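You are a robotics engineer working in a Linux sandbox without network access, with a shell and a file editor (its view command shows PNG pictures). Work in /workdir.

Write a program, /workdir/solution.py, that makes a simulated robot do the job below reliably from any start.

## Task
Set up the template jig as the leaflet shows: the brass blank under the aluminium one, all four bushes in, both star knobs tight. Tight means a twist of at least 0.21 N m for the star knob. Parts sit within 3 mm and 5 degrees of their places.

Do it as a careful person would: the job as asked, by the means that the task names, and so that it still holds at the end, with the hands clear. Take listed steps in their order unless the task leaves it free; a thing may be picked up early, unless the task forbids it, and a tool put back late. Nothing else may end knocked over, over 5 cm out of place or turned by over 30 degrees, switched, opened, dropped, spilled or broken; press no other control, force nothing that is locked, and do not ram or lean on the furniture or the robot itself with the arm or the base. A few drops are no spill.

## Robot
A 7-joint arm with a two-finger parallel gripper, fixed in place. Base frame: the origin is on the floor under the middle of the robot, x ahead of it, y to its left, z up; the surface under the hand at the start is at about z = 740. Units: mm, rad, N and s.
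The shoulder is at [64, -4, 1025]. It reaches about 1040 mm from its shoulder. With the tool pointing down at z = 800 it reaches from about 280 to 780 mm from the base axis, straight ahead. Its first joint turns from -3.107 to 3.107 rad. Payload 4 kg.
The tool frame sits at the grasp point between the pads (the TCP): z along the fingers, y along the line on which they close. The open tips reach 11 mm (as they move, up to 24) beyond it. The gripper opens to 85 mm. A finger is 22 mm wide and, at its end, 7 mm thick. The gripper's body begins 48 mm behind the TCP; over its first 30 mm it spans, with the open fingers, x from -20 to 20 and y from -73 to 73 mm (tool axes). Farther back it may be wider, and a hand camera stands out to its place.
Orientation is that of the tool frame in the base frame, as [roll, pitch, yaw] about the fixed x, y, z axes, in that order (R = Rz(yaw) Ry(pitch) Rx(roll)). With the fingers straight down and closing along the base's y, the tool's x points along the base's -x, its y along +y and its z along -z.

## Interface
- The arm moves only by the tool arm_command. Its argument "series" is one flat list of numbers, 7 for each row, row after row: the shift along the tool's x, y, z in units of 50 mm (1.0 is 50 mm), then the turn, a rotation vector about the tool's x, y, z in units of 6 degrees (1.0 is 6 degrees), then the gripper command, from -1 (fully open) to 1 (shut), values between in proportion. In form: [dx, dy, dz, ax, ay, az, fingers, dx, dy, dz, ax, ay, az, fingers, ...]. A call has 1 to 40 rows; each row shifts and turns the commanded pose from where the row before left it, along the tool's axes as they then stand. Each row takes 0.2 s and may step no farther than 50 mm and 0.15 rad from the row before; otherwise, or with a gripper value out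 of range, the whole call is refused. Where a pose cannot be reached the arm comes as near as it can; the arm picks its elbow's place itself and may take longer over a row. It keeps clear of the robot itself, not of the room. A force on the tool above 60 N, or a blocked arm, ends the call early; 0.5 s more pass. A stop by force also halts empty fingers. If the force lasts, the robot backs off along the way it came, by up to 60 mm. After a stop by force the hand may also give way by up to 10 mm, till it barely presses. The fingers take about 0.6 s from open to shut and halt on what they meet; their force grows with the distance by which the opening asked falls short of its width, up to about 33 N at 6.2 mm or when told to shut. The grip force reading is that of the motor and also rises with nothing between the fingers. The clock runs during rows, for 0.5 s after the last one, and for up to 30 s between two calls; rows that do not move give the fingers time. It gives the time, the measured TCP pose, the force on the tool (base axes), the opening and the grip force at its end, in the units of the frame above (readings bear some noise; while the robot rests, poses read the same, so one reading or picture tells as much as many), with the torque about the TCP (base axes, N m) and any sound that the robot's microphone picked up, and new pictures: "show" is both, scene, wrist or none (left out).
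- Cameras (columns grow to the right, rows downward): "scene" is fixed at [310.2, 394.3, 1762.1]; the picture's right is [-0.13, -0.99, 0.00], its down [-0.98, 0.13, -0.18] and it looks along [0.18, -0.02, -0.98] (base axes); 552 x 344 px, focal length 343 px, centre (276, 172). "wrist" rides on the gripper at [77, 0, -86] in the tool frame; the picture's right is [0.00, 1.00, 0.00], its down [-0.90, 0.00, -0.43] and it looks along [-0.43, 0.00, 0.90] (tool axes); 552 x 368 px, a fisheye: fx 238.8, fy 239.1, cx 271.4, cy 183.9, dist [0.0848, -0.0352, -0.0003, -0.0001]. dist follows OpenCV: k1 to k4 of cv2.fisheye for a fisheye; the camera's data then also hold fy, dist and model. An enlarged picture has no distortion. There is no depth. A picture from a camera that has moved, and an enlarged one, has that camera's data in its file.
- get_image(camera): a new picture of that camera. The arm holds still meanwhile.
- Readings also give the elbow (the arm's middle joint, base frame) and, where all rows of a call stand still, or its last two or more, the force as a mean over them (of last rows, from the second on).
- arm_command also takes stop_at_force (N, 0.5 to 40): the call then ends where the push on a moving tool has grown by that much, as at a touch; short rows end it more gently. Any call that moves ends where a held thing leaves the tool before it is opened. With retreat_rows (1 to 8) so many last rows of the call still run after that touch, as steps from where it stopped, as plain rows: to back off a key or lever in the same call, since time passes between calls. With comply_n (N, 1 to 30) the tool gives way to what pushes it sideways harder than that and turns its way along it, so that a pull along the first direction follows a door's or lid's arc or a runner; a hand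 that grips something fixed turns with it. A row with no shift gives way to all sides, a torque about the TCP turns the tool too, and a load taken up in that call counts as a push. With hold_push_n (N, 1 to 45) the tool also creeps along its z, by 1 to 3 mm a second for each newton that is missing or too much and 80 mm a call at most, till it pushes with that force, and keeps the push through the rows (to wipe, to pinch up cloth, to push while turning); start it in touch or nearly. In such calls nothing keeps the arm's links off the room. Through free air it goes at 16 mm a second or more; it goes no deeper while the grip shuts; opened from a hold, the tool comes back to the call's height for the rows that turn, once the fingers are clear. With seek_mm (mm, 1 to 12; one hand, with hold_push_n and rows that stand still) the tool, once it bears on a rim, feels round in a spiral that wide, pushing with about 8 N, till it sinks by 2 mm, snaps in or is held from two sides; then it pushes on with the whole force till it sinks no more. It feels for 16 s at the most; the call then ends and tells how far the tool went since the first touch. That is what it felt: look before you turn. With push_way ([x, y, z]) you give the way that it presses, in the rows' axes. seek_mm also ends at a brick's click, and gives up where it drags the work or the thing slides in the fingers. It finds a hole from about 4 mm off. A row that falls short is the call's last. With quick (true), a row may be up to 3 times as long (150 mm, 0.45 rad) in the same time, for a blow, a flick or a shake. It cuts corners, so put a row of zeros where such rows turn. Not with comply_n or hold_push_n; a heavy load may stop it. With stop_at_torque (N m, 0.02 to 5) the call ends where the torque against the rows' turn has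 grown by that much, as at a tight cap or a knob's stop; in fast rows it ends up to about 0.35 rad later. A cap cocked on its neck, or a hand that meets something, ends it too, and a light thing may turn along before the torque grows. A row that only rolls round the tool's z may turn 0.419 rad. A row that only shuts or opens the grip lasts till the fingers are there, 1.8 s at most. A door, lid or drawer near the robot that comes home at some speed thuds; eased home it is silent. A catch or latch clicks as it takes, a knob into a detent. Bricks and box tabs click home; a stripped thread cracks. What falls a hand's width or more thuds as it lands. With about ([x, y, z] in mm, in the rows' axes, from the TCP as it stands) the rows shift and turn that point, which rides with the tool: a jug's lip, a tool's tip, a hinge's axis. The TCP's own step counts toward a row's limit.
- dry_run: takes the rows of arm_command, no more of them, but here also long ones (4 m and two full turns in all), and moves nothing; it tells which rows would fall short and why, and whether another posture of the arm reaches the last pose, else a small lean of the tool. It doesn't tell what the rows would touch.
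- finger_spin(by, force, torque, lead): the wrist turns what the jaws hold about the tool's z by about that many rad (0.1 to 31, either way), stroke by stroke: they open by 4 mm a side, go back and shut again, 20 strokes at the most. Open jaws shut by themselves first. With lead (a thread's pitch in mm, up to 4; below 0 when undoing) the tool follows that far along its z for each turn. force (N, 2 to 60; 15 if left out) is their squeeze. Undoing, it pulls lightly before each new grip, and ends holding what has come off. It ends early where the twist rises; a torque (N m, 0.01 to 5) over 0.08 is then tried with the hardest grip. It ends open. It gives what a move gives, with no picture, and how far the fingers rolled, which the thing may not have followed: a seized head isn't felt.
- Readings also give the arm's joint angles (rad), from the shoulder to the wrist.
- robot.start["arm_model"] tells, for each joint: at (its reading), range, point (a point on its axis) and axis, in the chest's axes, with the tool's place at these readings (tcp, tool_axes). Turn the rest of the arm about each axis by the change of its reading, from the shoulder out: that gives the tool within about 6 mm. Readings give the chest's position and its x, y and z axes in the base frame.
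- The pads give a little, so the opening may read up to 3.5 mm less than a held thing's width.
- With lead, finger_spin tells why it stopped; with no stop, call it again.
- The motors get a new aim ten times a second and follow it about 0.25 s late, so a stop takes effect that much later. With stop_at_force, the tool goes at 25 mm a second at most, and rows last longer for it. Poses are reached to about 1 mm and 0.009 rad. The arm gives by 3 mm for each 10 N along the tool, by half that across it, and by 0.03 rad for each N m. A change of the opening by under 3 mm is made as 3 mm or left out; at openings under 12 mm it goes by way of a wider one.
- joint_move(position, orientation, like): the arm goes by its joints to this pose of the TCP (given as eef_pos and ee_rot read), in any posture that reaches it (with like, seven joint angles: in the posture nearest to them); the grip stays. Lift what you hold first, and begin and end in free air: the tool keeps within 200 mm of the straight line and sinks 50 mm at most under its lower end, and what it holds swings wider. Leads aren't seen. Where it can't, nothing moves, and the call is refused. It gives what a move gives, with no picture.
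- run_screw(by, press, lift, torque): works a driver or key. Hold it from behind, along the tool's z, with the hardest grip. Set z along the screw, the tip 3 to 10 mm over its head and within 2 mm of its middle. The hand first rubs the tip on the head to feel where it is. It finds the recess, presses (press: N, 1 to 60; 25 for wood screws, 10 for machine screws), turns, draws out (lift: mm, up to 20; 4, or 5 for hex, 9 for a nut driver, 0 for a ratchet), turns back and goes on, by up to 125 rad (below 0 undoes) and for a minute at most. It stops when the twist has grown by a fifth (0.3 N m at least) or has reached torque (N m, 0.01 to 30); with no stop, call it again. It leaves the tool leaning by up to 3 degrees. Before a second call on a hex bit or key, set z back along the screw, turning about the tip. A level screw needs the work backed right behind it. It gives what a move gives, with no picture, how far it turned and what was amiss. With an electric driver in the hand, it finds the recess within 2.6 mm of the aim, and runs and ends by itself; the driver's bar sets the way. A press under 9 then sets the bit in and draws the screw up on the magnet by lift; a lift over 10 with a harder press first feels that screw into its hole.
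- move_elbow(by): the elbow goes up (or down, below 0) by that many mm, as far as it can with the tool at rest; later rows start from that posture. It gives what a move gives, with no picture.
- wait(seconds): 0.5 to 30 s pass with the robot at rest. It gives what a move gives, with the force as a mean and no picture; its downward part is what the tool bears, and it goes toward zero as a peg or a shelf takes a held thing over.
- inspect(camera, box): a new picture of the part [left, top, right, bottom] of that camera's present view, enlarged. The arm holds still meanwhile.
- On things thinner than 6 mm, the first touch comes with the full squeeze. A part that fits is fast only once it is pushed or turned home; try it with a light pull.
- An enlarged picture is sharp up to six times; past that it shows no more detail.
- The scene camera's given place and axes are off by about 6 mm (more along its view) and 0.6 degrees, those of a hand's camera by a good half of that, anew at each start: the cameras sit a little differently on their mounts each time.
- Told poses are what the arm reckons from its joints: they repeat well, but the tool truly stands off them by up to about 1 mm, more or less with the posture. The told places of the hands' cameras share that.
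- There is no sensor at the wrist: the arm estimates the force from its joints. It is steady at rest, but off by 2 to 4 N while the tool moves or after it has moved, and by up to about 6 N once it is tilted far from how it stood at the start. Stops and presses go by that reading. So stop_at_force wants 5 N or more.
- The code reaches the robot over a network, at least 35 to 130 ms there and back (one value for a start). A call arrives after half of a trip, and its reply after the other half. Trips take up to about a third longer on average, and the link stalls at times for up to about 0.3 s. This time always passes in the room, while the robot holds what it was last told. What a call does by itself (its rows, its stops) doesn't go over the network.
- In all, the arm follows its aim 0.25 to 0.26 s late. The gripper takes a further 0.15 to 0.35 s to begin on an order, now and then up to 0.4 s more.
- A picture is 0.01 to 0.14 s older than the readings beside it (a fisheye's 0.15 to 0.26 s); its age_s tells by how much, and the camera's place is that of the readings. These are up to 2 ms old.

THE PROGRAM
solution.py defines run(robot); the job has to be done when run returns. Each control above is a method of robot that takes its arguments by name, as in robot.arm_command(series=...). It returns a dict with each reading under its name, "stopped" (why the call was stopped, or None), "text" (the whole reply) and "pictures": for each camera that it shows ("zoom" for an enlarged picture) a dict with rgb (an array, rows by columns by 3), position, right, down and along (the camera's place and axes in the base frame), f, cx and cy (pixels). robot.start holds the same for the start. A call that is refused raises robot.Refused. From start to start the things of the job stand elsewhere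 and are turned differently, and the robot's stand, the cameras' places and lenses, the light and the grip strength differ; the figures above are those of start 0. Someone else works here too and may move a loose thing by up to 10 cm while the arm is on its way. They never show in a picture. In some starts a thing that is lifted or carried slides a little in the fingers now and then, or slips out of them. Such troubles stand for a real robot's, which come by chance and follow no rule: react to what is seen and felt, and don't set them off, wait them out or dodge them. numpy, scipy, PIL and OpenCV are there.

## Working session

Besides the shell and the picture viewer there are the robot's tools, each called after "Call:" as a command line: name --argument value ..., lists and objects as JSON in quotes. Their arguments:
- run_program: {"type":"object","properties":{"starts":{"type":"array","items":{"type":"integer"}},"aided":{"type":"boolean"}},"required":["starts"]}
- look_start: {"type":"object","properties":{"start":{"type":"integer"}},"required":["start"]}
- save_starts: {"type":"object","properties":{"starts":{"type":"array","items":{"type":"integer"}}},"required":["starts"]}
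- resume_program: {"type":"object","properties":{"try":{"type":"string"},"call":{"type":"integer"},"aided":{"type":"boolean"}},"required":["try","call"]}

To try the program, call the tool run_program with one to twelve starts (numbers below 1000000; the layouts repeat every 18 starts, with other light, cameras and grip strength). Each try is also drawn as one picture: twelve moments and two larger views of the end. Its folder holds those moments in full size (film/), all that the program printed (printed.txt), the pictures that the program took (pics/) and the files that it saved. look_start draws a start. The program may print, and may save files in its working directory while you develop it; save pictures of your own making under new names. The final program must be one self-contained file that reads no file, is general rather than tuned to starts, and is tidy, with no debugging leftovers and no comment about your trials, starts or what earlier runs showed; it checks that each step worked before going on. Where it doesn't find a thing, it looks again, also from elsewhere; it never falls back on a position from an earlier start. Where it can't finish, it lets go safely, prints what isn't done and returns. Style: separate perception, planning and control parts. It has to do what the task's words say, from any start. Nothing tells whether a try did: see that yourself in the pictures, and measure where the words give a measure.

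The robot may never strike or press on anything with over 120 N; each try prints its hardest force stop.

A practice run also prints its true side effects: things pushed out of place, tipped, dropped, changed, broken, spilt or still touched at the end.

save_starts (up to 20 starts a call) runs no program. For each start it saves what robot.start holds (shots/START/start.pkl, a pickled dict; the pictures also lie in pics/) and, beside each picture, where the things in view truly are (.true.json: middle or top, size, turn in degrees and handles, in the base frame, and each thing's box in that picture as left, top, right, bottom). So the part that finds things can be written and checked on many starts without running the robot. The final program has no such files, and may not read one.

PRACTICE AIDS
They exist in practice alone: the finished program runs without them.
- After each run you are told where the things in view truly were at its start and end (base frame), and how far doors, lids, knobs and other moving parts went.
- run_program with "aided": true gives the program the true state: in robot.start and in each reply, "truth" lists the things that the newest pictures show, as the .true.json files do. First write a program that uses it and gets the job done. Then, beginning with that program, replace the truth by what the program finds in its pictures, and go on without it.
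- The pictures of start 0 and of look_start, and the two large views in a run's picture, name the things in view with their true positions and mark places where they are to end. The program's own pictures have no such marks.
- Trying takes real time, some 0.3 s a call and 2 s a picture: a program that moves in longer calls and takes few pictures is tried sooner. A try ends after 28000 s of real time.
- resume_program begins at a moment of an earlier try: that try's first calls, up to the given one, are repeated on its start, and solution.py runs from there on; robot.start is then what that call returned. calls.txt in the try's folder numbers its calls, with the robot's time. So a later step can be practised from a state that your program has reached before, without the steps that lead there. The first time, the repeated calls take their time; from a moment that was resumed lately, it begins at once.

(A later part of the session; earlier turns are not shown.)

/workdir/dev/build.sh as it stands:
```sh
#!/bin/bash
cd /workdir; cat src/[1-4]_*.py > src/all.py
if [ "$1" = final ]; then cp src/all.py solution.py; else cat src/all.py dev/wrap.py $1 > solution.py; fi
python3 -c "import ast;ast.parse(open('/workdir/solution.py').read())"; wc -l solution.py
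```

```bash
cd /workdir && cat src/3_planning.py
```

```text
# ======================================================================================== planning

SHOULDER = np.array([60.0, 0.0, 1025.0])
UPPER_ARM, FOREARM, WRIST_TO_TCP = 420.8, 314.4, 309.5
FINGER_PLAY = (6.0, 3.0)  # the gaps that may be left between each pad and a part, the roomier first
GRASP_DEPTHS = (-5.5, -4, -2.5, -1, 0.6, 2, 3.5, 5, 6.5, 8.5, 11)  # how far the tips pass the middle of a grip
SIGHT = np.array([-np.sin(0.14), 0, np.cos(0.14)])  # in the tool frame: the middle of the camera's free field


def downward(heading, pitch=0.0):
    """Fingers down, with the camera's side toward the heading; a pitch swings the fingers that way."""
    return yawed(heading) @ rolled(np.pi) @ pitched(pitch)


def bearing(points):
    return np.arctan2(points[..., 1] - SHOULDER[1], points[..., 0] - SHOULDER[0])


def lean_of(tools):
    return np.arccos(np.clip(-tools[..., 2, 2], -1, 1))


def strain(tools):
    """How awkward each tool pose is for the arm with its elbow up; infinite where it is out of reach."""
    along = tools[:, :3, 2]
    wrist = tools[:, :3, 3] - WRIST_TO_TCP * along
    span, outward = norm(wrist - SHOULDER, axis=1), bearing(wrist)
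    bent = np.arccos(np.clip((span ** 2 + FOREARM ** 2 - UPPER_ARM ** 2) / (2 * span * FOREARM), -1, 1))
    slope = np.arcsin((wrist[:, 2] - SHOULDER[2]) / span) - bent
    forearm = np.stack([np.cos(slope) * np.cos(outward), np.cos(slope) * np.sin(outward), np.sin(slope)], 1)
    hinge = np.cross(forearm, along)
    bend = np.arctan2(norm(hinge, axis=1), (forearm * along).sum(1))
    hinge /= np.maximum(norm(hinge, axis=1, keepdims=True), 1e-9)
    twist = np.arccos(np.clip(hinge[:, 1] * np.cos(outward) - hinge[:, 0] * np.sin(outward), -1, 1))
    roll = np.arccos(np.clip(-(hinge * tools[:, :3, 1]).sum(1), -1, 1))
    radius = norm((wrist - SHOULDER)[:, :2], axis=1)
    cost = (lean_of(tools) / 0.6) ** 2 + 0.05 * roll
    for value, easy, limit in ((span, 690, 722), (span, 330, 285), (radius, 240, 170), (bend, 1.6, 1.9),
                               (bend, 0.55, 0.3), (twist, 0.9, 1.7), (roll, 1.7, 2.6), (lean_of(tools), 1.0, 1.25)):
        used = np.maximum((value - easy) / (limit - easy), 0)
        cost = cost + np.where(used > 1, np.inf, 2 * used ** 2)
    return cost


@lru_cache(maxsize=None)
def hand_points(opening, play):
    """Points all over the hand in the tool frame, closest together at the fingers."""
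    fingers = finger_prisms(opening, play)
    tip = finger_tip(opening)
    points = np.vstack([prism.shell(5) for prism in fingers[:4]] + [prism.shell(14) for prism in fingers[4:]]
                       + [PALM.shell(20)] + [prism.shell(30) for prism in WRIST])
    return points[(points[:, 2] > tip - 13) | (np.abs(points[:, 0]) > 8.9) | (points[:, 2] < tip - 37)]


class Terrain:
    """How high things stand over the bench, as a map with 1 mm cells."""
    MARGINS = (1, 3, 6)

    def __init__(self, ground, things):
        self.ground, self.inward = ground, inv(ground.frame)
        heights = np.zeros(ground.walls.shape, np.float32)
        blocks = [(carry(self.inward @ thing.pose, np.vstack([prism.rim(z)[0] for z in (prism.low, prism.high)])))
                  for thing in things for prism in thing.shape.prisms]
        for block in sorted(blocks, key=lambda block: block[:, 2].max()):
            outline = cv2.convexHull(np.rint((block[:, :2] + BenchMap.HALF) * 16).astype(np.int32))
            cv2.fillConvexPoly(heights, outline, float(block[:, 2].max()), shift=4)
        self.heights = heights
        self.layers = [np.maximum(cv2.dilate(heights, disc(margin)), ground.backdrop) for margin in self.MARGINS]
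        self.layers[1:] = [np.maximum(layer, ground.clutter) for layer in self.layers[1:]]

    def depths(self, poses, points):
        """For each margin, pose and point of it: how deeply the point lies under the top of what stands there."""
        local = carry(self.inward @ poses, points)
        cells = np.clip(np.rint(local[..., :2]).astype(int) + BenchMap.HALF, 0, 2 * BenchMap.HALF)
        return np.array([layer[cells[..., 1], cells[..., 0]] - local[..., 2] for layer in self.layers])

    def rises(self, poses, points):
        """For each margin and pose: how far the points would have to rise to be clear."""
        return self.depths(poses, points).max(-1)

    def bears(self, part):
        """Whether a part can rest where it was seen: neither in the air nor sunk into the table."""
        return (self.rises(part.pose[None], np.vstack([part.shape.rims[0], part.shape.shell]))[1, 0] > -4
                and carry(self.inward, part.outline)[:, 2].min() > -3)

    def settled(self, part):
        """The pose nearest to a part's in which it would rest on level ground."""
        axis = part.pose[:3, 2]
        tilt = np.arccos(np.clip(axis[2], -1, 1))
        rests = np.radians([0, *part.shape.tilts, *[180] * part.shape.flips])
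        hinge = np.cross(UP, axis) / max(np.sin(tilt), 1e-9)
        level = nudged(part.pose, np.r_[0, 0, 0, hinge * (rests[np.abs(rests - tilt).argmin()] - tilt)],
                       pose(part.middle))
        return Thing(part.shape, raised(level, self.rises(level[None], part.shape.rims[0])[0, 0]))

    def costs(self, tools, points, leeway=0.0):
        """The cost of each tool pose, and by how much of the leeway it must stop short to stay clear."""
        costs, short = strain(tools), np.zeros(len(tools))
        reachable = np.flatnonzero(np.isfinite(costs))
        if len(reachable):
            tight, *roomy = np.maximum(self.rises(tools[reachable], points) + 0.8, 0)
            crowding = sum(weight * np.minimum(rise - tight, 4) for weight, rise in zip((0.8, 0.3), roomy))
            lifted = strain(raised(tools[reachable], 60))
            costs[reachable] += np.where((tight > leeway) | np.isinf(lifted), np.inf, 0.15 * tight + crowding)
            short[reachable] = tight
        return costs, short

    def free_spots(self, near, count=3):
        """Roomy, well reached points on the bare table, some way apart."""
        taken = (self.heights > 0) | (self.ground.clutter > 0) | self.ground.walls | ~self.ground.table
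        room = cv2.distanceTransform((~taken).astype(np.uint8), cv2.DIST_L2, 5)[::8, ::8]
        cells = np.argwhere(room > 30)
        spots = carry(self.ground.frame, np.c_[cells[:, ::-1] * 8 - BenchMap.HALF, np.zeros(len(cells))])
        costs = (0.15 * norm(spots - near, axis=1) + 0.6 * np.abs(norm((spots - SHOULDER)[:, :2], axis=1) - 520)
                 - 3 * np.minimum(room[tuple(cells.T)], 70))
        chosen = []
        while len(chosen) < count and np.isfinite(costs).any():
            chosen.append(spots[costs.argmin()])
            costs[norm(spots - chosen[-1], axis=1) < 70] = np.inf
        return chosen


class Ground:
    """A BenchMap in 1 mm cells, with whatever low things the surveyed parts do not account for."""
    WALL = 1e4
    STEEPNESS = 2.6  # a leaflet leans back from its near edge, and rises by less than this for each mm

    def __init__(self, bench, parts):
        def fine(mask):
            return np.kron(mask, np.ones((BenchMap.STEP,) * 2, bool))[:2 * BenchMap.HALF + 1, :2 * BenchMap.HALF + 1]

        self.frame, self.walls = bench.frame, fine(bench.walls)
        table = fine(bench.table).astype(np.uint8)
        for part in parts:
            outline = carry(inv(self.frame) @ part.pose, part.shape.rims[0])[:, :2] + BenchMap.HALF
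            hull = cv2.convexHull(outline.astype(np.int32))
            cv2.fillConvexPoly(table, hull, 1)
            cv2.polylines(table, [hull], True, 1, 30)
        self.table = table > 0
        self.clutter = np.float32(BATTEN_HEIGHT) * ~self.table
        depth = cv2.dilate(np.cumsum(self.walls, axis=0, dtype=np.float32), np.ones((1, 61), np.uint8))
        self.backdrop = self.walls * np.where(depth < 120, 10 + self.STEEPNESS * depth, np.float32(self.WALL))


@dataclass(frozen=True, eq=False)
class Grasp:
    tool: np.ndarray  # in the part's frame
    width: float
    play: float
    cost: float


@lru_cache(maxsize=None)
def grasps(shape):
    """The ways to hold a shape, the best first. The more of a grip's faces lies well inside the pads, the better."""
    found = []
    for grip in shape.grips:
        face = np.array(list(product(np.arange(-grip.half_x, grip.half_x + 1), [0],
                                     np.linspace(-grip.half_z, grip.half_z, 11))))
        leans = np.radians(np.arange(-168, 181, 12) if shape.tilts else np.arange(-48, 49, 12))
        if shape.turns > 2 and grip.frame[2, 2] < 0.5:  # the ends of a round part are alike at every lean
            leans = np.radians([0, 30])
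        steps = int((grip.half_x - 7) // 7) if grip.half_x > 20 else 3
        offsets = [(7 * step, 0) if grip.half_x > 20 else (0, 3 * step) for step in range(-steps, steps + 1)]
        holds = []
        for lean, (slide, aside), depth in product(leans, offsets, GRASP_DEPTHS):
            tool = pose((slide, 0, 0)) @ downward(0, lean) @ pose((aside, 0, depth - finger_tip(grip.width)))
            x, _, z = carry(inv(tool), face).T
            inside = np.clip(np.minimum(PAD_HALF - np.abs(x), finger_tip(grip.width) - z) / 4, 0, 1)
            holds.append((tool, lean, inside.sum(), grip.cost + ((slide + aside) / 15) ** 2 + 0.8 * (lean != 0)))
        full = max(cover for _, lean, cover, _ in holds if lean == 0)
        found += [Grasp(grip.frame @ tool, grip.width, play, cost + 4 * max(1 - cover / full, 0) + 1.5 * snug)
                  for tool, _, cover, cost in holds if cover > 0.12 * full
                  for snug, play in enumerate(FINGER_PLAY) if grip.width + 2 * play < FULL_OPENING]
    return sorted(found, key=lambda grasp: grasp.cost)


@dataclass
class Transfer:
    """One pick and place: the part's pose, up to symmetry, before and after, and the grasp that joins them."""
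    start: np.ndarray
    goal: np.ndarray
    grasp: Grasp
    cost: float
    short: float         # how far over the goal the fingers may have to let go
    final: bool = False  # whether the goal is its seat; else it is only set down, to be gripped anew

    @property
    def pick(self):
        return self.start @ self.grasp.tool


def best_transfer(terrain, part, goals, leeway, shunned, limit=np.inf):
    """The cheapest way to take a part to one of some poses, shunning picks like those that have failed."""
    starts = part.pose @ part.shape.symmetries
    turning = 0.1 * np.arccos(np.clip(starts[:, :3, 0] @ goals[:, :3, 0].T, -1, 1))
    best = None
    for grasp in grasps(part.shape):
        if grasp.cost >= limit:
            break
        picks, places = starts @ grasp.tool, goals @ grasp.tool
        if grasp.cost + strain(picks).min() + strain(places).min() >= limit:
            continue
        picking = terrain.costs(picks, hand_points(grasp.width, grasp.play))[0]
        for failed in shunned:
            picking += 3 * ((norm(picks[:, :3, 3] - failed[:3, 3], axis=1) < 12)
                            & (np.abs(picks[:, :3, 1] @ failed[:3, 1]) > 0.9))
        if grasp.cost + picking.min() >= limit:
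            continue
        placing, short = terrain.costs(places, hand_points(grasp.width, FINGER_PLAY[1]), leeway)
        totals = grasp.cost + picking[:, None] + placing + turning
        start, goal = np.unravel_index(totals.argmin(), totals.shape)
        if totals[start, goal] < limit:
            limit = totals[start, goal]
            best = Transfer(starts[start], goals[goal], grasp, limit, short[goal])
    return best


def set_down_poses(terrain, part, tilts):
    """Poses on free spots. A part is laid on its side only so that the hand can come at it aslant, from its top."""
    shape = part.shape
    frames = np.array([pose(spot) @ yawed(heading) for spot in terrain.free_spots(part.middle)
                       for heading in np.arange(18) * np.pi / 9])
    if tilts[0] % 180:
        aslant = [raised(frames @ downward(side * np.pi / 2, side * 0.8), 45) for side in SIDES]
        frames = frames[np.min([terrain.costs(tools, hand_points(20, 0))[0] for tools in aslant], 0).argsort()[:12]]
    rests = [shape.rest(tilt) @ yawed(quarter * np.pi / 2) for tilt in tilts
             for quarter in range(0, 4, 4 // np.gcd(shape.turns, 4) if tilt % 180 else 4)]
    poses = np.array([frame @ rest for frame in frames for rest in rests])
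    crowding = terrain.rises(poses, shape.shell)[-1]
    return poses[crowding <= max(crowding.min(), 1)]


def plan_transfer(terrain, part, goal, shunned, choosy):
    """Takes a part to its seat, or else to a free spot from where it can be gripped better; None if neither works.

    There it is stood up if that can be done, else laid on its side, else left upside down.
    If choosy, the detour is also made where the direct way is merely awkward.
    """
    shape = part.shape
    direct = best_transfer(terrain, part, goal @ shape.symmetries, shape.drop, shunned, 40)
    if direct:
        direct.final = True
        if not choosy or direct.cost < 8:
            return direct
    attitudes = [([0] * (shape is not PIN), 1.5)]
    if not direct:
        attitudes += [([tilt for tilt in shape.tilts if tilt < 180], 6), ([180] * (180 in shape.tilts), 1.5)]
    for tilts, leeway in attitudes:
        aside = tilts and best_transfer(terrain, part, set_down_poses(terrain, part, tilts), leeway, shunned,
                                        direct.cost - 5 if direct else 40)
        if aside:
            return aside
    return direct


class Stranded:
    """A part that cannot be gripped where it lies, as a box round it: x along its length, z = 0 where it rests."""

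    def __init__(self, terrain, part):
        body = carry(part.pose, part.shape.shell)
        middle, sizes, angle = cv2.minAreaRect(np.float32(body[:, :2]))
        self.terrain, self.half = terrain, np.array([max(sizes), min(sizes)]) / 2
        self.frame = pose((*middle, body[:, 2].min()), UP * np.radians(angle + 90 * (sizes[0] < sizes[1])))
        self.body = carry(inv(self.frame), body)

    def hemmed_in(self, at):
        """The share of the ground that is taken under the part, plus that beside its freest stretch."""
        def taken(across):
            points = np.array(list(product(np.arange(-self.half[0], self.half[0] + 4, 4), across, [0])))
            return (self.terrain.depths(at[None], points)[1, 0] > 2).reshape(-1, len(across)).mean(1)

        beside = taken(np.outer(SIDES, self.half[1] + np.arange(0, 20, 4)).ravel())
        return taken(np.linspace(-0.7, 0.7, 5) * self.half[1]).mean() + np.convolve(beside, [1 / 7] * 7, 'valid').min()

    def cost_after(self, contact, stroke):
        """How badly it lies once a point of it has been pushed along. It swings freely, or as it is forced to."""
        lever, forced = contact * [1, 1, 0], np.linspace(-0.4, 0.4, 41)
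        swing = np.cross(lever, stroke)[2] / (lever @ lever + self.half @ self.half / 3.5)
        ends = np.array([self.frame @ pose(lever + stroke, UP * turn) @ pose(-lever) for turn in swing + forced])
        core = self.body * np.r_[1 - 2.5 / self.half, 1]
        jams = 60 * np.sqrt(np.mean(self.terrain.depths(ends, core)[0] > 2, axis=1)) + 2 * np.abs(forced)
        return jams.min() + 40 * self.hemmed_in(ends[jams.argmin()])

    def contacts(self):
        """Frames on top of its outline, all round, with x pointing inward."""
        for side in (yawed(quarter * np.pi / 2) for quarter in range(4)):
            along, across, height = carry(inv(side), self.body).T
            for aside in np.arange(-(across.max() // 7), across.max() / 7) * 7:
                in_path = np.abs(across - aside) < 7
                if in_path.any():
                    rear = along[in_path].min()
                    yield side @ pose((rear, aside, height[in_path & (along < rear + 4)].max()))

    def best_push(self, shunned):
        """The shut hand's pose beside the part, and the level stroke that best pushes it into the open; or None."""
        options = [(np.inf, None)]
        for contact, veer, length in product(self.contacts(), (0, -0.45, 0.45), (15, 30, 50, 75)):
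            way = (contact @ yawed(veer))[:3, 0]
            stages = np.array([pose(self.frame[:3, :3] @ way * run) for run in np.linspace(0, length + 5, 9)])
            behind = self.frame @ contact @ pose((-PAD_HALF - 5, 0, finger_tip(0)))
            tool = min((behind @ downward(facing) for facing in (0, np.pi)),  # the fingers push with their flat sides
                       key=lambda tool: strain(stages @ tool).max())
            depth = -self.terrain.rises(stages @ tool, hand_points(0, 0))[0].max()
            if depth > 2:
                cost = (self.cost_after(contact[:3, 3], way * length) + strain(stages @ tool).max() / 2 + length / 100
                        + sum(2 * (norm((tool - failed)[:2, 3]) < 12) for failed in shunned))
                options.append((cost, (raised(tool, -depth), stages[-1, :3, 3])))
        return min(options, key=lambda option: option[0])[1]


def spinning_pose(knob):
    """The tool square over a knob that stands on its stud, with the pads on two lobes each."""
    tools = pose(knob.middle, UP * heading_of(knob.pose)) @ KNOB.symmetries
    tools = raised(tools @ downward(0), KNOB.height / 2 - 13 + finger_tip(KNOB.grips[0].width))
    return tools[np.argmin(strain(tools) + np.abs(wrap(heading_of(tools) - bearing(knob.middle))))]


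def viewpoint(terrain, target, distance, way=-UP):
    """A tool pose from which the wrist camera looks at a point, as nearly along the given way as is easy."""
    turns = [bearing(target) + turn for turn in np.radians(np.arange(-135, 136, 22.5))]
    tools = np.array([aimed(target, distance, downward(turn, pitch))
                      for turn in turns for pitch in np.arange(-0.45, 1.1, 0.2)])
    askew = np.arccos(np.clip(tools[:, :3, :3] @ SIGHT @ way, -1, 1))
    costs = terrain.costs(tools, hand_points(FULL_OPENING, 0))[0] + (askew / 0.3) ** 2
    costs[terrain.rises(tools, hand_points(FULL_OPENING, 0))[-1] > -25] = np.inf
    return tools[costs.argmin()] if np.isfinite(costs).any() else None


def aimed(target, distance, turn):
    """The tool, turned as given, with the camera at a distance from the target and the target in its free field."""
    return pose(target) @ turn @ pose(-distance * SIGHT - WRIST[1].centre * [1, 1, 0] + [0, 0, 86])


def blend(start, end):
    """Poses in easy steps from one to the other, turning the way that keeps the wrist within its range."""
    def split(tool):
        axis = np.cross(-UP, tool[:3, 2])
        lean = axis * lean_of(tool) / max(norm(axis), 1e-9)
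        level = pose(turn=-lean) @ tool
        outward = bearing(tool[:3, 3] - WRIST_TO_TCP * tool[:3, 2])
        return np.r_[tool[:3, 3], lean, outward + wrap(heading_of(level) - outward)]

    first, last = split(start), split(end)
    change = last - first
    rows = max(norm(change[:3]) / 35, norm(change[3:6]) / 0.08 + abs(change[6]) / 0.14, 1)
    return [pose(at[:3], at[3:6]) @ downward(at[6]) for at in np.linspace(first, last, int(np.ceil(rows)) + 1)[1:]]


def route(terrain, start, end, points):
    """Poses that lead up from the start, across over all that stands on the bench, and down to the end."""
    def through(*stops):
        path = np.array([start] + [step for pair in zip((start, *stops), (*stops, end)) for step in blend(*pair)])
        dense = np.concatenate([path[:-1] + share * (path[1:] - path[:-1]) for share in (0, 1 / 3, 2 / 3)] + [path[-1:]])
        lowest = carry(dense, points)[..., 2].min(1) - terrain.ground.frame[2, 3]
        rises = np.maximum(terrain.rises(dense, points)[-1], KNOB.height - lowest)
        open_air = rises < Ground.WALL / 2
        path[:, 2, 3] = np.maximum(path[:, 2, 3], (dense[:, 2, 3] + rises + 12)[open_air].max(initial=0))
        return 1000 * np.count_nonzero(~open_air) + path[:, 2, 3].min() + 40 * len(stops), path

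    hub = terrain.ground.frame[:3, 3] * [1, 1, 0] + UP * max(start[2, 3], end[2, 3])
    over_hub = [pose(hub, turn_of(tool)) for tool in (start, end)]
    _, path = min(through(), through(over_hub[0]), through(over_hub[1]), through(*over_hub), key=lambda way: way[0])
    climb = blend(start, path[0]) + [path[0]] if path[0][2, 3] > start[2, 3] + 1 else []
    sink = [path[-1]] + blend(path[-1], end) if path[-1][2, 3] > end[2, 3] + 1 else []
    return climb + list(path[1:]) + sink
```

```bash
cd /workdir && head -c 29000 src/4_control.py
```

```text
# ========================================================================================= control

TOUCH = 7.0         # N, at which a guarded move stops
PUSH = 13.0         # N, with which a part is pushed along its chamfers
KNOB_TORQUE = 0.45  # N m; about twice what counts as tight
THREAD_LEAD = 1.25
MOTOR_STEP = np.repeat([1.0, 0.009], 3)  # how finely a pose is reached, in shift and in turn
TABLE_LEVEL = 740.0
ATTEMPTS = 10
SURVEY_SPOTS = ((-240, -110), (0, -110), (240, -110), (240, 150), (0, 150), (-240, 150))  # in the base's frame


class Arm:
    """The robot's controls, in terms of poses. Rows are steps from the commanded pose, the aim."""

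    def __init__(self, robot):
        self.robot, self.reading, self.fingers = robot, robot.start, -1.0
        self.aim = self.pose
        self.lens = robot.start['pictures']['wrist']
        self.mount = inv(self.pose) @ camera_pose(self.lens)

    @property
    def pose(self):
        return pose(self.reading['eef_pos'], Rotation.from_euler('xyz', self.reading['ee_rot']).as_rotvec())

    @property
    def opening(self):
        return self.reading['opening']

    def follow(self, poses, still=0, **options):
        """Runs a row to each pose, then some that stand still. Tells why the arm stopped early, if it did."""
        poses = list(poses)
        while poses or still:
            path, poses = [self.aim, *poses[:36]], poses[36:]
            steps = [inv(before) @ after for before, after in zip(path, path[1:])]
            rows = [[*step[:3, 3] / 50, *np.degrees(turn_of(step)) / 6, self.fingers] for step in steps]
            if not poses:
                rows, still = rows + [[0] * 6 + [self.fingers]] * still, 0
            self.reading = self.robot.arm_command(series=np.ravel(rows).tolist(), **options)
            self.aim = self.pose if self.reading['stopped'] else path[-1]
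            if self.reading['stopped']:
                return self.reading['stopped']
        return None

    def go(self, goal):
        return self.follow(blend(self.aim, goal), still=2)

    def settle(self, within):
        """In free air: makes up for a drift of the aim, till the tool is within so many of the motors' steps of it."""
        goal = self.aim
        for _ in range(4):
            drift = inv(goal) @ self.pose
            steps = np.r_[drift[:3, 3], turn_of(drift)] / MOTOR_STEP
            if np.abs(steps).max() < within:
                return True
            made_up = (steps - np.clip(steps / 4, -0.25, 0.25)) * (np.abs(steps) > 0.55) * MOTOR_STEP
            self.aim = goal @ pose(made_up[:3], made_up[3:])
            if self.go(goal):
                break
        return False

    def slide(self, shift, force):
        """Goes slowly along a straight line, and stops at a touch."""
        start, count = self.aim, max(1, int(np.ceil(norm(shift) / 4)))
        return self.follow([pose(shift * (i + 1) / count) @ start for i in range(count)], 1, stop_at_force=force)

    def lower(self, depth, force=TOUCH):
        return self.slide(-depth * UP, force)

    def lift(self, height):
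        return self.slide(height * UP, 2 * PUSH)

    def seek(self, radius):
        """Feels round for the hole that the held part has just missed."""
        self.follow([], 3, hold_push_n=10, seek_mm=radius, push_way=(-UP @ self.aim[:3, :3]).tolist())
        self.aim = self.pose

    def spin(self):
        """Turns the knob between the fingers some turns on. Tells whether it has come tight."""
        self.reading = self.robot.finger_spin(by=31, lead=THREAD_LEAD, torque=KNOB_TORQUE, force=20)
        self.aim = self.pose
        return 'twist' in (self.reading['stopped'] or '')

    def aim_fingers(self, opening):
        """Sets the opening that the next move takes on its way."""
        self.fingers = float(np.clip(1 - 2 * opening / FULL_OPENING, -1, 1))

    def grip(self, opening):
        self.aim_fingers(opening)
        self.follow([], still=1)

    def unwind(self, goal):
        """Goes to a pose in free air, and into the plain posture with the elbow up."""
        outward = bearing(goal[:3, 3])
        plain = [outward, 0.5, 0, 1.5, 0, 1.1, wrap(outward - heading_of(goal))]
        self.reading = self.robot.joint_move(position=goal[:3, 3].tolist(), like=[float(angle) for angle in plain],
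                                             orientation=Rotation.from_matrix(goal[:3, :3]).as_euler('xyz').tolist())
        self.aim = self.pose if self.reading['stopped'] else goal
        self.follow([], still=2)

    def view(self, picture):
        return View(picture, self.pose, self.mount, [hand_at(self.pose, self.opening)])

    def look(self):
        return self.view(self.robot.get_image(camera='wrist')['pictures']['wrist'])

    def zoom(self, points, margin=0.0):
        """An enlarged picture of some points and so many mm round them."""
        seen = carry(inv(self.pose @ self.mount), points)
        pixels, size = lens(self.lens, seen), np.array(self.lens['rgb'].shape[1::-1])
        half = np.ptp(pixels, axis=0).max() / 2 + margin * self.lens['f'] / norm(seen, axis=1).mean()
        half = np.clip(half, 32, size.min() / 2)
        middle = np.clip((pixels.min(0) + pixels.max(0)) / 2, half, size - half)
        box = [int(edge) for edge in (*(middle - half), *(middle + half))]
        return self.view(self.robot.inspect(camera='wrist', box=box)['pictures']['zoom'])

    def scene(self):
        picture = self.robot.get_image(camera='scene')['pictures']['scene']
        return View(picture, camera_pose(picture), np.eye(4))


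class Job:
    """What is known of the bench, and the steps of the job."""

    def __init__(self, robot):
        self.arm = Arm(robot)
        self.base = self.bench = self.ground = None
        self.held, self.transfer = None, None  # the part in the fingers, in the tool's frame, and its plan
        self.lost = {}                         # for a shape that is missing: where it was last, and likely poses
        self.shunned, self.choosy = [], True   # picks that have failed, and whether a detour for comfort is allowed
        self.loose, self.fixtures, self.seated, self.tight = [], [], {}, set()

    # ---------------------------------------------------------------------------- getting about

    def things(self, without=None):
        return [thing for thing in (self.base, *self.fixtures, *self.seated.values(), *self.loose)
                if thing is not without]

    def terrain(self, without=None):
        return Terrain(self.ground, self.things(without))

    def travel(self, goal):
        arm = self.arm
        points = hand_points(round(arm.opening), 0)
        if self.held:
            points = np.vstack([points, carry(self.held.pose, self.held.shape.shell)])
        stopped = arm.follow(route(self.terrain(), arm.aim, goal, points), still=2)
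        arrived = not stopped and arm.settle(1.3)
        self.check_hold()
        if not arrived:
            raise Setback(f'a move fell short ({stopped})')

    def check_hold(self):
        if self.held and self.arm.opening < self.transfer.grasp.width - 6:
            shape, where = self.held.shape, carry(self.arm.pose, self.held.middle)
            self.lost[shape], self.held = (where, [self.transfer.start, self.transfer.goal]), None
            raise Setback(f'the {shape.name} slipped out of the fingers')

    def regain_posture(self):
        """Rises over the base, and there undoes whatever twist the arm has got into."""
        home = pose(self.base.middle + UP * 190) @ downward(bearing(self.base.middle))
        self.arm.follow(blend(self.arm.aim, pose(home[:3, 3], turn_of(self.arm.aim))))
        self.arm.unwind(home)

    # ------------------------------------------------------------------------ looking at the bench

    def find_base(self):
        arm = self.arm
        outward = bearing(arm.pose[:3, 3])
        for swing in (None, 0.0, 0.6, -0.6):
            if swing is not None:  # draw the arm out of the scene camera's way
                arm.unwind(pose(SHOULDER + carry(yawed(outward + swing), [300, 0, 50])) @ downward(outward + swing))
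            view = arm.scene()
            guess = propose(view, BASE, np.r_[SHOULDER[:2], TABLE_LEVEL], 800, 1, step=3.0)[0]
            if guess.score < 0.45:
                continue
            facing = yawed(bearing(guess.middle) - np.pi / 2)
            guess.pose = guess.nearest(facing)
            above = aimed(guess.middle, 390, pose(turn=turn_of(guess.pose)) @ downward(np.pi / 2))
            arm.follow(blend(arm.aim, pose(above[:3, 3], turn_of(arm.aim))))
            arm.unwind(above)
            view = arm.look()
            guess = propose(view, BASE, guess.pose[:3, 3], 60, 1)[0]
            if guess.score > 0.55:
                guess.pose = guess.nearest(facing)
                self.base = refine([view], guess, [6, 6, 6, 0.002, 0.002, 0.05], 4, passes=(3, 2, 1))
                return view
        raise Unfinished('the base is nowhere to be seen')

    def calibrate(self):
        """Looks at the base from all sides, to learn how the camera sits on the hand, and where the walls are."""
        arm = self.arm
        wide, close = [self.find_base()], []
        level = pose(turn=turn_of(self.base.pose))
        for heading, pitch, distance, along in ((0.5, 0.6, 390, 0), (0.5, 0.2, 260, 0), (0, 0.05, 200, 40),
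                                                (0, 0.65, 230, 0), (0.5, 0.7, 200, 0), (1, 0.05, 200, -40),
                                                (1, 0.55, 230, 0)):
            target = carry(self.base.pose, [along, 0, 16])
            if arm.follow(blend(arm.aim, aimed(target, distance, level @ downward(heading * np.pi, pitch))), still=3):
                raise Unfinished('the arm cannot move freely over the base')
            if distance > 300:
                wide.append(arm.look())
            else:
                close.append(arm.zoom(self.base.outline, 10))
        arm.mount, self.base = calibrate(close, self.base)
        if not self.base.seen:
            raise Unfinished('the views of the base do not agree')
        self.bench = BenchMap(self.base.pose)
        for view in wide:
            view.mount = arm.mount
            self.bench.add(view)
        self.ground = Ground(self.bench, [])

    def overlook(self, spot, distance, radius, way=-UP):
        """An enlarged picture of the table round a spot, or None where the arm cannot look there."""
        tool = viewpoint(self.terrain(), spot, distance, way)
        if tool is None:
            return None
        self.arm.aim_fingers(FULL_OPENING)
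        self.travel(tool)
        return self.arm.zoom(spot[None], radius)

    def survey(self):
        """Finds the parts as they are laid out round the base."""
        sightings = []
        for x, y in SURVEY_SPOTS:
            spot = carry(self.base.pose, [x, y, 0])
            view = self.overlook(spot, 340, 180)
            if view:
                self.bench.add(view)
                for shape in {HOLDER, THUMB_NUT, *(seat.shape for seat in SEATS)} - {PIN}:
                    sightings += detect(view, shape, spot + UP * BATTEN_HEIGHT * (shape in PLATES), 190)
        for thing in distinct(sightings, [self.base]):
            (self.fixtures if thing.shape in (HOLDER, THUMB_NUT) else self.loose).append(thing)
        for holder in [thing for thing in self.fixtures if thing.shape is HOLDER][:1]:
            self.loose += [Thing(PIN, holder.pose @ pose((side * SOCKET_X, 0, 4)), holder.score) for side in SIDES]
        self.fixtures += [Thing(BATTENS, raised(part.pose, -BATTEN_HEIGHT)) for part in self.loose
                          if part.shape in PLATES]
        self.ground = Ground(self.bench, self.things())

    def examine(self, shape, spot, hints, ignored):
        """Looks at a spot from three sides for a part of a shape, however it lies. Tells whether it is there."""
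        ways = [carry(yawed(bearing(spot) + side * 2 * np.pi / 3) @ pitched(-0.55), -UP) for side in (-1, 0, 1)]
        views = [view for way in ways if (view := self.overlook(spot, 175 + shape.radius, shape.span + 35, way))]
        things, terrain = self.things(), self.terrain()
        fresh_views = [view.beyond(things, self.ground.frame, ignored) for view in views]
        found = list(filter(terrain.bears, identify(views, fresh_views, shape, spot, hints, things) if views else []))
        resting = [refine(views, terrain.settled(part), ON_LEVEL, 2, things) for part in found]
        for part in found + resting:
            part.score = borne_out(views, part, things)
        part = max(found + resting, key=lambda part: part.score + 0.05 * (part in resting), default=None)
        if part is None or not part.seen:
            return False
        neighbours = [other for other in self.loose if norm(other.middle - spot) < shape.span + 25]
        self.loose.append(part)
        for other in neighbours:  # the part may have knocked them aside as it fell
            if other.shape not in PLATES and borne_out(views, other, self.things(other)) < 0.3:
                self.miss(other, other.middle)
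        return True

    def leads(self, shape, near, hints):
        """Where to examine for a missing part, with the hints that apply there and what to ignore.

        First come the hints, then whatever has turned up on the bench since the survey, then all else.
        """
        walls = self.ground.walls
        surveyed = walls | ~self.ground.table
        for hint in hints:
            if norm((hint[:3, 3] - near)[:2]) < 60:
                yield Thing(shape, hint).middle, [hint], surveyed
        level = self.base.pose[2, 3] + 10
        spots = [carry(self.base.pose, [x, y, 10]) for x, y in product((-300, -100, 100, 300), (-160, 20, 200))]
        views = []
        for spot in [np.r_[near[:2], level], *sorted(spots, key=lambda spot: norm(spot - near))]:
            view = self.overlook(spot, 270, 140)
            if view:
                views.append((view, spot))
                for place in novelties(view.beyond(self.things(), self.ground.frame, surveyed), shape, spot, 2):
                    yield place, [], surveyed
        for view, spot in views:
            for place in novelties(view.beyond(self.things(), self.ground.frame, walls), shape, spot, 4):
                yield place, [], walls

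    def search(self, shape):
        examined = []
        for spot, hints, ignored in self.leads(shape, *self.lost.pop(shape, (self.base.middle, []))):
            if all(norm(spot - earlier) > 15 + shape.span / 4 for earlier in examined):
                if self.examine(shape, spot, hints, ignored):
                    return
                examined.append(spot)

    # -------------------------------------------------------------------------------- moving a part

    def choose(self, shape):
        """The loose part of a shape that is nearest to the base; first looks for any that is missing."""
        def known():
            return sorted((part for part in self.loose if part.shape is shape), key=lambda part: -part.score)

        needed = sum(seat.shape is shape and seat not in self.seated for seat in SEATS)
        if len(known()) < needed:
            self.search(shape)
        if not known():
            raise Unfinished(f'no {shape.name} is to be found')
        return min(known()[:needed], key=lambda part: norm(part.middle - self.base.middle))

    def plan(self, part, goal):
        """How to move a part on. One that cannot be gripped where it lies is pushed into the open instead."""
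        transfer = plan_transfer(self.terrain(part), part, goal, self.shunned, self.choosy)
        if transfer is None:
            self.push(part)
            raise Setback(f'the {part.shape.name} had to be pushed into the open')
        return transfer

    def push(self, part):
        plan = Stranded(self.terrain(part), part).best_push(self.shunned)
        if plan is None:
            raise Unfinished(f'the {part.shape.name} lies where the hand cannot get at it')
        tool, stroke = plan
        self.shunned.append(tool)
        if self.reach_down(tool, 0, 1.5):
            self.arm.slide(stroke, PUSH)
        self.arm.lift(30)
        self.miss(part, part.middle + (self.arm.pose - tool)[:3, 3] * [1, 1, 0])

    def miss(self, part, near):
        self.loose.remove(part)
        self.lost[part.shape] = near, []

    def sight(self, part, transfer):
        """Makes sure of a part's place from just before it."""
        grasp = transfer.grasp
        lookout = transfer.pick @ pose((0, 0, -45 - part.shape.radius / 2))
        points = hand_points(grasp.width, grasp.play)
        self.arm.aim_fingers(grasp.width + 2 * grasp.play)
        self.travel(raised(lookout, np.clip(self.terrain().rises(lookout[None], points)[0, 0] + 10, 0, 40)))
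        seen = refine([self.arm.zoom(part.outline, 15)], part, ON_LEVEL, 8, self.things(part))
        if seen.score < min(part.shape.sure, 0.75 * part.score):
            self.miss(part, part.middle)
            raise Setback(f'the {part.shape.name} is not where it was seen')
        part.pose = seen.pose

    def reach_down(self, tool, opening, beyond=0.0):
        """Brings the fingers gently down to a pose, or on till they touch. Tells whether they got there."""
        arm = self.arm
        lowest = carry(tool, hand_points(round(opening), 0))[:, 2].min() - self.base.pose[2, 3]
        height = max(KNOB.height + 6 - lowest, 28)
        arm.aim_fingers(opening)
        self.travel(raised(tool, height))
        arm.lower(height + beyond)
        return arm.pose[2, 3] - tool[2, 3] < 2.5

    def pick(self, part, transfer):
        arm, grasp = self.arm, transfer.grasp
        opening = grasp.width + 2 * grasp.play
        clearance = -self.terrain(part).rises(transfer.pick[None], hand_points(grasp.width, grasp.play))[0, 0]
        scraping = part.shape.height < 7 and clearance < 3  # a thin plate is only caught by tips on the ground
        if self.reach_down(transfer.pick, opening, 7 * scraping):
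            arm.grip(0)
            if abs(arm.opening - grasp.width) < 3.5:
                in_tool = inv(arm.pose) @ transfer.start
                in_tool[1, 3] = inv(grasp.tool)[1, 3]  # the jaws centre what they take
                self.loose.remove(part)
                self.held, self.transfer = Thing(part.shape, in_tool), transfer
                arm.lift(20)
                self.check_hold()
                return
            arm.grip(opening)
        self.shunned.append(transfer.pick)
        arm.lift(30)
        raise Setback(f'the fingers did not close on the {part.shape.name}')

    def line_up(self, goal, height, guide):
        """Hovers at a height over a goal and looks at the held part and at what is to guide it.

        Gives the tool's pose that would have the part at its goal, and that goal as it was seen.
        """
        arm, shape = self.arm, self.held.shape
        self.travel(raised(goal, height) @ inv(self.held.pose))
        outline = np.vstack([carry(at, shape.rims[0]) for at in (goal, arm.pose @ self.held.pose)])
        view = arm.zoom(outline, 30 if shape.radius < 30 else 15)
        seen = in_fingers(view, self.held)
        if seen.score > 0.4:
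            self.held = seen
        if guide:
            others = [Thing(shape, arm.pose @ self.held.pose), *self.things(guide)]
            shown = refine([view], guide, [0.5, 0.5, 0.1, 0.0005, 0.0005, 0.003], 2, others)
            if shown.score > 0.25:
                goal = shown.pose @ inv(guide.pose) @ goal
        return goal @ inv(self.held.pose), goal

    def place(self, goal, short, guide=None):
        """Puts the held part at its goal, or within `short` over it, lets go and rises. Gives it as expected."""
        arm, shape = self.arm, self.held.shape
        entry = max(self.terrain().rises(goal[None], np.vstack([shape.rims[0], shape.shell]))[0, 0], 0)
        fitted = entry > 6  # whether it has to be threaded into or onto something
        slack = min(short + 2.5, entry - 3) if fitted else short + 4
        for attempt in range(4):
            tool, seen = self.line_up(goal, entry + 16, guide)
            arm.go(raised(tool, entry + 4))
            arm.settle(0.65 if fitted else 1.3)
            arm.lower(entry + 5.5, PUSH if fitted and shape not in PLATES else TOUCH)
            self.check_hold()
            if fitted and arm.pose[2, 3] - tool[2, 3] > slack and (attempt or shape not in PLATES):
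                arm.seek(2 + attempt)
                self.check_hold()
            if arm.pose[2, 3] - tool[2, 3] <= slack:
                arm.grip(self.transfer.grasp.width + 2 * FINGER_PLAY[1])
                self.held = None
                arm.lift(25)
                return Thing(shape, seen)
            arm.lift(tool[2, 3] + entry + 10 - arm.pose[2, 3])
            self.check_hold()
        raise Setback(f'the {shape.name} does not go down')

    def look_back(self, expected):
        """Backs away from a part that has just been let go, and finds how it stands."""
        arm = self.arm
        arm.aim_fingers(min(arm.opening + 20, FULL_OPENING))
        arm.go(raised(arm.aim, 20) @ pose((0, 0, -15)))
        view = arm.zoom(expected.outline, 20)
        part = refine([view], expected, [1, 1, 2, 0.02, 0.02, 0.08], 4, self.things())
        if not (part.seen and fits(part, expected.pose)):
            self.lost[part.shape] = expected.middle, [expected.pose]
            raise Setback(f'the {part.shape.name} did not stay as it was put')
        self.loose.append(refine([view], expected, ON_LEVEL, 3, self.things()))
        return self.loose[-1]

    def put_back(self):
        self.shunned.append(self.transfer.pick)
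        self.look_back(self.place(self.transfer.start, 0))

    def target(self, seat):
        """Where a seat truly is, and the thing that it is part of: the bushes go by the template."""
        if seat.shape in (SMALL_BUSH, LARGE_BUSH):
            under = next(under for under in SEATS if under.shape is TEMPLATE)
            return self.seated[under].pose @ inv(under.pose) @ seat.pose, self.seated[under]
        return self.base.pose @ seat.pose, self.base

    def fill(self, seat):
        """Brings a part to a seat."""
        goal, guide = self.target(seat)
        self.shunned, self.choosy = [], True
        for _ in range(ATTEMPTS):
            try:
                if self.held:
                    self.put_back()
                part = self.choose(seat.shape)
                if not fits(part, goal):
                    self.sight(part, self.plan(part, goal))
                    transfer = self.plan(part, goal)
                    self.pick(part, transfer)
                    self.choosy &= transfer.final
                    part = self.look_back(self.place(transfer.goal, transfer.short, guide if transfer.final else None))
                if fits(part, goal):
                    self.loose.remove(part)
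                    at = np.r_[part.middle[:2], goal[2, 3]]
                    self.seated[seat] = Thing(seat.shape, pose(at, UP * heading_of(part.nearest(goal))))
                    return
            except Setback as setback:
                print(f'Trying again: {setback}.')
        raise Unfinished(f'the {seat.shape.name} would not go into its place')

    # ------------------------------------------------------------------------------------ the job

    def tighten(self, seat):
        """Spins a knob down its stud until it is tight, and sees that it has come down on the clamp."""
        arm = self.arm
        down = raised(self.base.pose @ seat.pose, -KNOB_TRAVEL)
        for _ in range(3):
            tool = spinning_pose(self.seated[seat])
            twisted = self.reach_down(tool, 44) and any(arm.spin() for _ in range(4))
            arm.grip(44)
            arm.lift(25)
            knob = self.knob_at(down)
            self.regain_posture()
            if knob.seen:
                self.seated[seat] = knob
                if twisted and fits(knob, down):
                    self.tight.add(seat)
                    return
        raise Unfinished('a star knob does not come tight')

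    def knob_at(self, down):
        """A knob on its stud, at whatever height and turn it stands."""
        arm = self.arm
        arm.aim_fingers(FULL_OPENING)
        arm.go(raised(arm.aim, 30))
        view = arm.zoom(carry(down, KNOB.rims[0]), 25)
        tries = [Thing(KNOB, raised(down @ yawed(turn), rise))
                 for rise in (0, KNOB_TRAVEL / 2, KNOB_TRAVEL) for turn in np.arange(6) * np.pi / 18]
        others = [thing for thing in self.things() if thing.shape is not KNOB]
        return max((refine([view], knob, [0.5, 0.5, 2, 0.005, 0.005, 0.1], 2, others) for knob in tries),
                   key=lambda knob: knob.score)

    def assemble(self):
        self.calibrate()
        self.survey()
        for seat in SEATS:
            self.fill(seat)
            if seat.shape is KNOB:
                self.tighten(seat)

    def withdraw(self):
        """Puts down what is held, and takes the hand clear."""
        arm = self.arm
        if self.held:
            try:
                self.place(self.transfer.start, 0)
            except Setback:
                arm.lower(60)
        self.held = None
        arm.grip(min(arm.opening + 10, FULL_OPENING))
        arm.lift(max(TABLE_LEVEL + 180 - arm.pose[2, 3], 1))

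    def undone(self):
        return ([f'{seat.shape.name} not in place' for seat in SEATS if seat not in self.seated]
                + ['star knob not tight' for seat in SEATS if seat.shape is KNOB and seat not in self.tight])


def run(robot):
    job = Job(robot)
    try:
        job.assemble()
    except (Unfinished, Setback, robot.Refused) as trouble:
        print(f'Stopping: {trouble}.')
    job.withdraw()
    print('Not done: ' + '; '.join(job.undone()) if job.undone() else 'The jig is set up and both knobs are tight.')
```

```bash
cd /workdir && tail -c +29001 src/4_control.py; cat dev/trace.py dev/inject.py dev/wrap.py
```

```text
_TR=open('trace.txt','w') if 'FAKE' not in globals() else sys.stdout
_print=print
def _p(*a): _print(f'#{_n()}',*a,file=_TR,flush=True)
def print(*a):
    _print(*a)
    if 'FAKE' not in globals(): _p(*a)
def _hook(cls, name, show):
    f = getattr(cls, name)
    def g(self, *a, **k):
        out = f(self, *a, **k)
        try: show(self, out, *a, **k)
        except Exception as e: _p('hook', name, repr(e))
        return out
    setattr(cls, name, g)
def _n(): return len(REC.log) - 1 if 'REC' in globals() else FAKE.i
def _d(v): return np.round(np.degrees(v), 1)
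_hook(Job, 'calibrate', lambda s, o: _p('base', s.base.pose[:3, 3], _d(turn_of(s.base.pose))[2], round(s.base.score, 2)))
_hook(Job, 'survey', lambda s, o: _p('survey', ' '.join(f'{t.shape.name[:5]}:{t.score:.2f}' for t in s.loose + s.fixtures if t.score)))
_hook(Job, 'plan', lambda s, t, p, g: setattr(s,'_plan',f'{p.shape.name} at {p.middle} tilt {_d(p.tilt)} cost {t.cost:.1f} lean {_d(lean_of(t.pick))}/{_d(lean_of(t.goal @ t.grasp.tool))} play {t.grasp.play} short {t.short:.1f} {"" if t.final else "ASIDE"}'))
_pick=Job.pick
def _pk2(s,p,t): _p('PICK',s._plan,'sight',s._sight); _pick(s,p,t)
Job.pick=_pk2
_ref=refine
def refine(*a,**k):
    global _LAST
    _LAST=(a[1],_ref(*a,**k)); return _LAST[1]
_hook(Job,'sight',lambda s,o,p,t: setattr(s,'_sight',f'{_LAST[1].score:.2f}'))
_hook(Job, 'look_back', lambda s, o, e: _p(f'  back {o.score:.2f} off {o.middle - e.middle} {_d(turn_of(o.pose @ inv(e.pose)))}'))
def _lu(s,o,g,h,guide): s.arm._g=o[0]; _p(f'  hand {_INF} guide {_LAST[1].score:.2f} {(o[1][:3, 3] - g[:3, 3])[:2]}')
_hook(Job, 'line_up', _lu)
_hook(Job, 'knob_at', lambda s, o, d: _p(f'  knob {o.score:.2f} off {o.pose[:3, 3] - d[:3, 3]}'))
_bo=borne_out; _BO=[]
def borne_out(v,t,o): _BO.append(_bo(v,t,o)); return _BO[-1]
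def _ex(s,o,shape,spot,hints,ign):
    t=s.loose[-1]; _p(f'  examine {shape.name} {spot.round()} h{len(hints)} ->',f'{t.middle} {t.score:.2f} tilt {_d(t.tilt)}' if o else f'none {max(_BO,default=0):.2f}'); _BO.clear()
_hook(Job,'examine',_ex)
_hook(Job, 'overlook', lambda s, o, sp,d,r,w=None: d==270 and _p('  overlook',sp.round(),o is not None))
_hook(Job, 'miss', lambda s, o, p, n: _p('  miss',p.shape.name,p.middle.round(),f'{_LAST[1].score:.2f}'))
_hook(Arm, 'slide', lambda s, o, sl, f: norm(sl[:2])>1 and _p('  wipe',sl,s.pose[:3,3],s.reading['force'],(o or '')[:20]))
_hook(Arm, 'lift', lambda s, o, h: o and _p('  lower lift',o[:40],s.reading['force']))
_inf = in_fingers
def in_fingers(view, e):
    global _INF
    o = _inf(view, e); _INF=f'{o.score:.2f} off {o.middle - e.middle} {_d(turn_of(o.pose @ inv(e.pose)))}'; return o
def _low(s, o, depth, force=7):
    if depth>0 and getattr(s,'_g',None) is not None: _p(f'  down {(s.pose - s._g)[:3, 3]} of {depth:.1f} F {s.reading["force"]} {(o or "")[11:18]}'); s._g2=s._g; s._g=None
    elif o: _p(f'  lower {depth:.1f} {o[:50]} F {s.reading["force"]}')
_hook(Arm, 'lower', _low)
_hook(Arm, 'seek', lambda s,o,r: _p(f'  seek {(s.pose - s._g2)[:3, 3]} {str(s.reading["stopped"])[18:40]} t {s.reading["t"]}'))
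_hook(Arm, 'spin', lambda s,o: _p(f'  spin {s.pose[:3, 3]} {s.reading.get("fingers rolled")} {str(s.reading["stopped"])[:50]}'))
_TN={PIN:'locating pin',BOARD:'brown backing board',BRASS_BLANK:'brass blank',ALUMINIUM_BLANK:'long aluminium blank',TEMPLATE:'red drill template',LARGE_BUSH:'large drill bush',SMALL_BUSH:'small drill bush',SPACER:'blue heel spacer',CLAMP:'strap clamp',KNOB:'star knob'}
def _truth(s,o,shape):
    log=(REC if 'REC' in globals() else FAKE).log[:_n()+1]; T={}
    for e in log[s._n0:]:
        for t in e[2].get('truth') or []:
            if t['name']==_TN[shape]: T[tuple(t['centre'])]=(t['centre'],t['tilt'],t['yaw'])
    _p('  searched; truth',list(T.values()))
_sr=Job.search
def _sr2(s,shape): s._n0=_n()+1; _sr(s,shape)
Job.search=_sr2
_hook(Job,'search',_truth)
# fault injection for practice only: lets the held part go somewhere on its way
_RNG=None; _DONE=set(); _travel=Job.travel; _fill=Job.fill
def _fill2(s,seat): s._seat=seat; return _fill(s,seat)
Job.fill=_fill2
def _travel2(s,goal):
    global _RNG
    if _RNG is None: _RNG=np.random.default_rng(int(s.arm.lens['rgb'].sum())+SEED)
    if s.held and s._seat not in _DONE:
        _DONE.add(s._seat)
        if _RNG.random()<CHANCE.get(s.held.shape.name,0.5):
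            arm=s.arm; pts=np.vstack([hand_points(round(arm.opening),0),carry(s.held.pose,s.held.shape.shell)])
            path=route(s.terrain(),arm.aim,goal,pts); k=int(np.clip(_RNG.uniform(-0.1,1.15),0,1)*len(path))
            arm.follow(path[:max(k-2,0)]); arm.aim_fingers(s.transfer.grasp.width+12); arm.follow(path[max(k-2,0):k+1],still=2)
            arm.follow([raised(arm.aim,10)]); arm.grip(0); _p('DROP',s.held.shape.name,k,len(path),arm.pose[:3,3]); s.check_hold()
    _travel(s,goal)
Job.travel=_travel2
SEED=0; CHANCE={}


# ---------------------------------------------------------------- dev wrapper (not in the final file)
import pickle as _pk, time as _time, traceback as _tb
np.set_printoptions(precision=2, suppress=True, linewidth=200)
_run = run
class _Rec:
    def __init__(s, robot):
        s.r = robot; s.start = robot.start; s.Refused = robot.Refused; s.log = [('start', {}, dict(robot.start))]
    def __getattr__(s, name):
        f = getattr(s.r, name)
        def call(**kw):
            try: out = f(**kw)
            except s.r.Refused as e:
                s.log.append((name, kw, {'refused': str(e)})); raise
            s.log.append((name, kw, dict(out))); return out
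        return call
def run(robot):
    global REC
    REC = rec = _Rec(robot); t0 = _time.time(); c0 = _time.process_time()
    try: _run(rec)
    except Exception: print(_tb.format_exc()[-900:])
    finally:
        _pk.dump(rec.log, open('log.pkl', 'wb'))
        print('calls', len(rec.log), 'real', round(_time.time() - t0), 'cpu', round(_time.process_time() - c0))
```

```bash
cd /workdir && ls dev/state runs | head -80 && python3 dev/mkres.py 024_start8 "last=5"
```

```text
dev/state:
022_start10.pkl
022_start3.pkl
022_start7.pkl
022_start8.pkl
022_start9.pkl
023_start12.pkl
023_start13.pkl
023_start15.pkl
023_start16.pkl
023_start17.pkl
023_start7.pkl
023_start8.pkl
023_start9.pkl
024_start12.pkl
024_start13.pkl
024_start15.pkl
024_start8.pkl

runs:
002_start1
003_start6
004_start0
005_start0
006_start0
007_start16
008_start16
009_start16
010_start16
011_start1
011_start2
011_start4
011_start5
011_start6
011_start8
012_start4
013_start16
014_start16
015_start0
016_start0
016_start14
016_start4
017_start0
018_start0
019_start0
020_start0
020_start14
020_start2
020_start4
021_start2
021_start4
021_start6
021_start9
022_start1
022_start10
022_start11
022_start3
022_start5
022_start7
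022_start8
022_start9
023_start12
023_start13
023_start15
023_start16
023_start17
023_start7
023_start8
023_start9
024_start12
024_start13
024_start15
024_start8
025_start8
026_start8
027_start8
028_start8
029_start8
030_start8
031_start8
1834 solution.py
```

Call:
resume_program --try "024_start8" --call 125 --aided true

```text
start 8: the program ran to its end; ended at 400 s after 41 calls; force stops 0; side effects: none; picture: runs/032_start8/film.png
truly, at the start (base frame, mm): locating pin middle [572.0, -491.0, 766.0], turned 180.0 degrees; locating pin middle [528.0, -491.0, 766.0], turned 180.0 degrees; brown backing board middle [240.0, -608.0, 755.0], turned -180.0 degrees; brass blank middle [55.0, -436.0, 753.0], turned -180.0 degrees; long aluminium blank middle [55.0, -608.0, 753.0], turned -180.0 degrees; red drill template middle [55.0, -522.0, 756.0], turned -180.0 degrees; large drill bush middle [565.0, -432.0, 749.0], turned -34.0 degrees; small drill bush middle [643.0, -486.0, 749.0], turned 149.0 degrees; small drill bush middle [299.0, -374.0, 749.0], turned 154.0 degrees; large drill bush middle [227.0, -370.0, 749.0], turned -103.0 degrees; blue heel spacer middle [544.0, -360.0, 750.0], turned 37.0 degrees; strap clamp middle [514.0, -588.0, 745.0], turned -126.0 degrees; blue heel spacer middle [413.0, -306.0, 750.0], turned -44.0 degrees; strap clamp middle [653.0, -554.0, 745.0], turned 168.0 degrees; star knob middle [603.0, -654.0, 754.0], turned -144.0 degrees; star knob middle [317.0, -285.0, 754.0], turned 147.0 degrees
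truly, at the end (base frame, mm): locating pin middle [363.0, -451.0, 766.0], turned 179.0 degrees; locating pin middle [257.0, -451.0, 766.0], turned -179.0 degrees; long aluminium blank middle [310.0, -451.0, 766.0], turned -180.0 degrees; red drill template middle [47.0, -523.0, 756.0], turned -180.0 degrees; large drill bush middle [565.0, -432.0, 749.0], turned -34.0 degrees; small drill bush middle [643.0, -486.0, 749.0], turned 149.0 degrees; small drill bush middle [299.0, -374.0, 749.0], turned 154.0 degrees; large drill bush middle [227.0, -370.0, 749.0], turned -103.0 degrees; blue heel spacer middle [544.0, -360.0, 750.0], turned 37.0 degrees; strap clamp middle [514.0, -588.0, 745.0], turned -126.0 degrees; blue heel spacer middle [413.0, -306.0, 750.0], turned -44.0 degrees; strap clamp middle [653.0, -554.0, 745.0], turned 168.0 degrees; star knob middle [603.0, -654.0, 754.0], turned -144.0 degrees; star knob middle [317.0, -285.0, 754.0], turned 147.0 degrees; template jig leaflet middle [174.0, -787.0, 873.0], turned -170.0 degrees; brass thumb nut middle [-80.0, -519.0, 746.0], turned -90.0 degrees
Trying again: the aluminium blank had to be pushed into the open.
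Trying again: the aluminium blank had to be pushed into the open.
Not done: drill template not in place; small bush not in place; small bush not in place; large bush not in place; large bush not in place; heel spacer not in place; heel spacer not in place; strap clamp not in place; strap clamp not in place; star knob not in place; star knob not in place; star knob not tight; star knob not tight
calls 42 real 132 cpu 54
```

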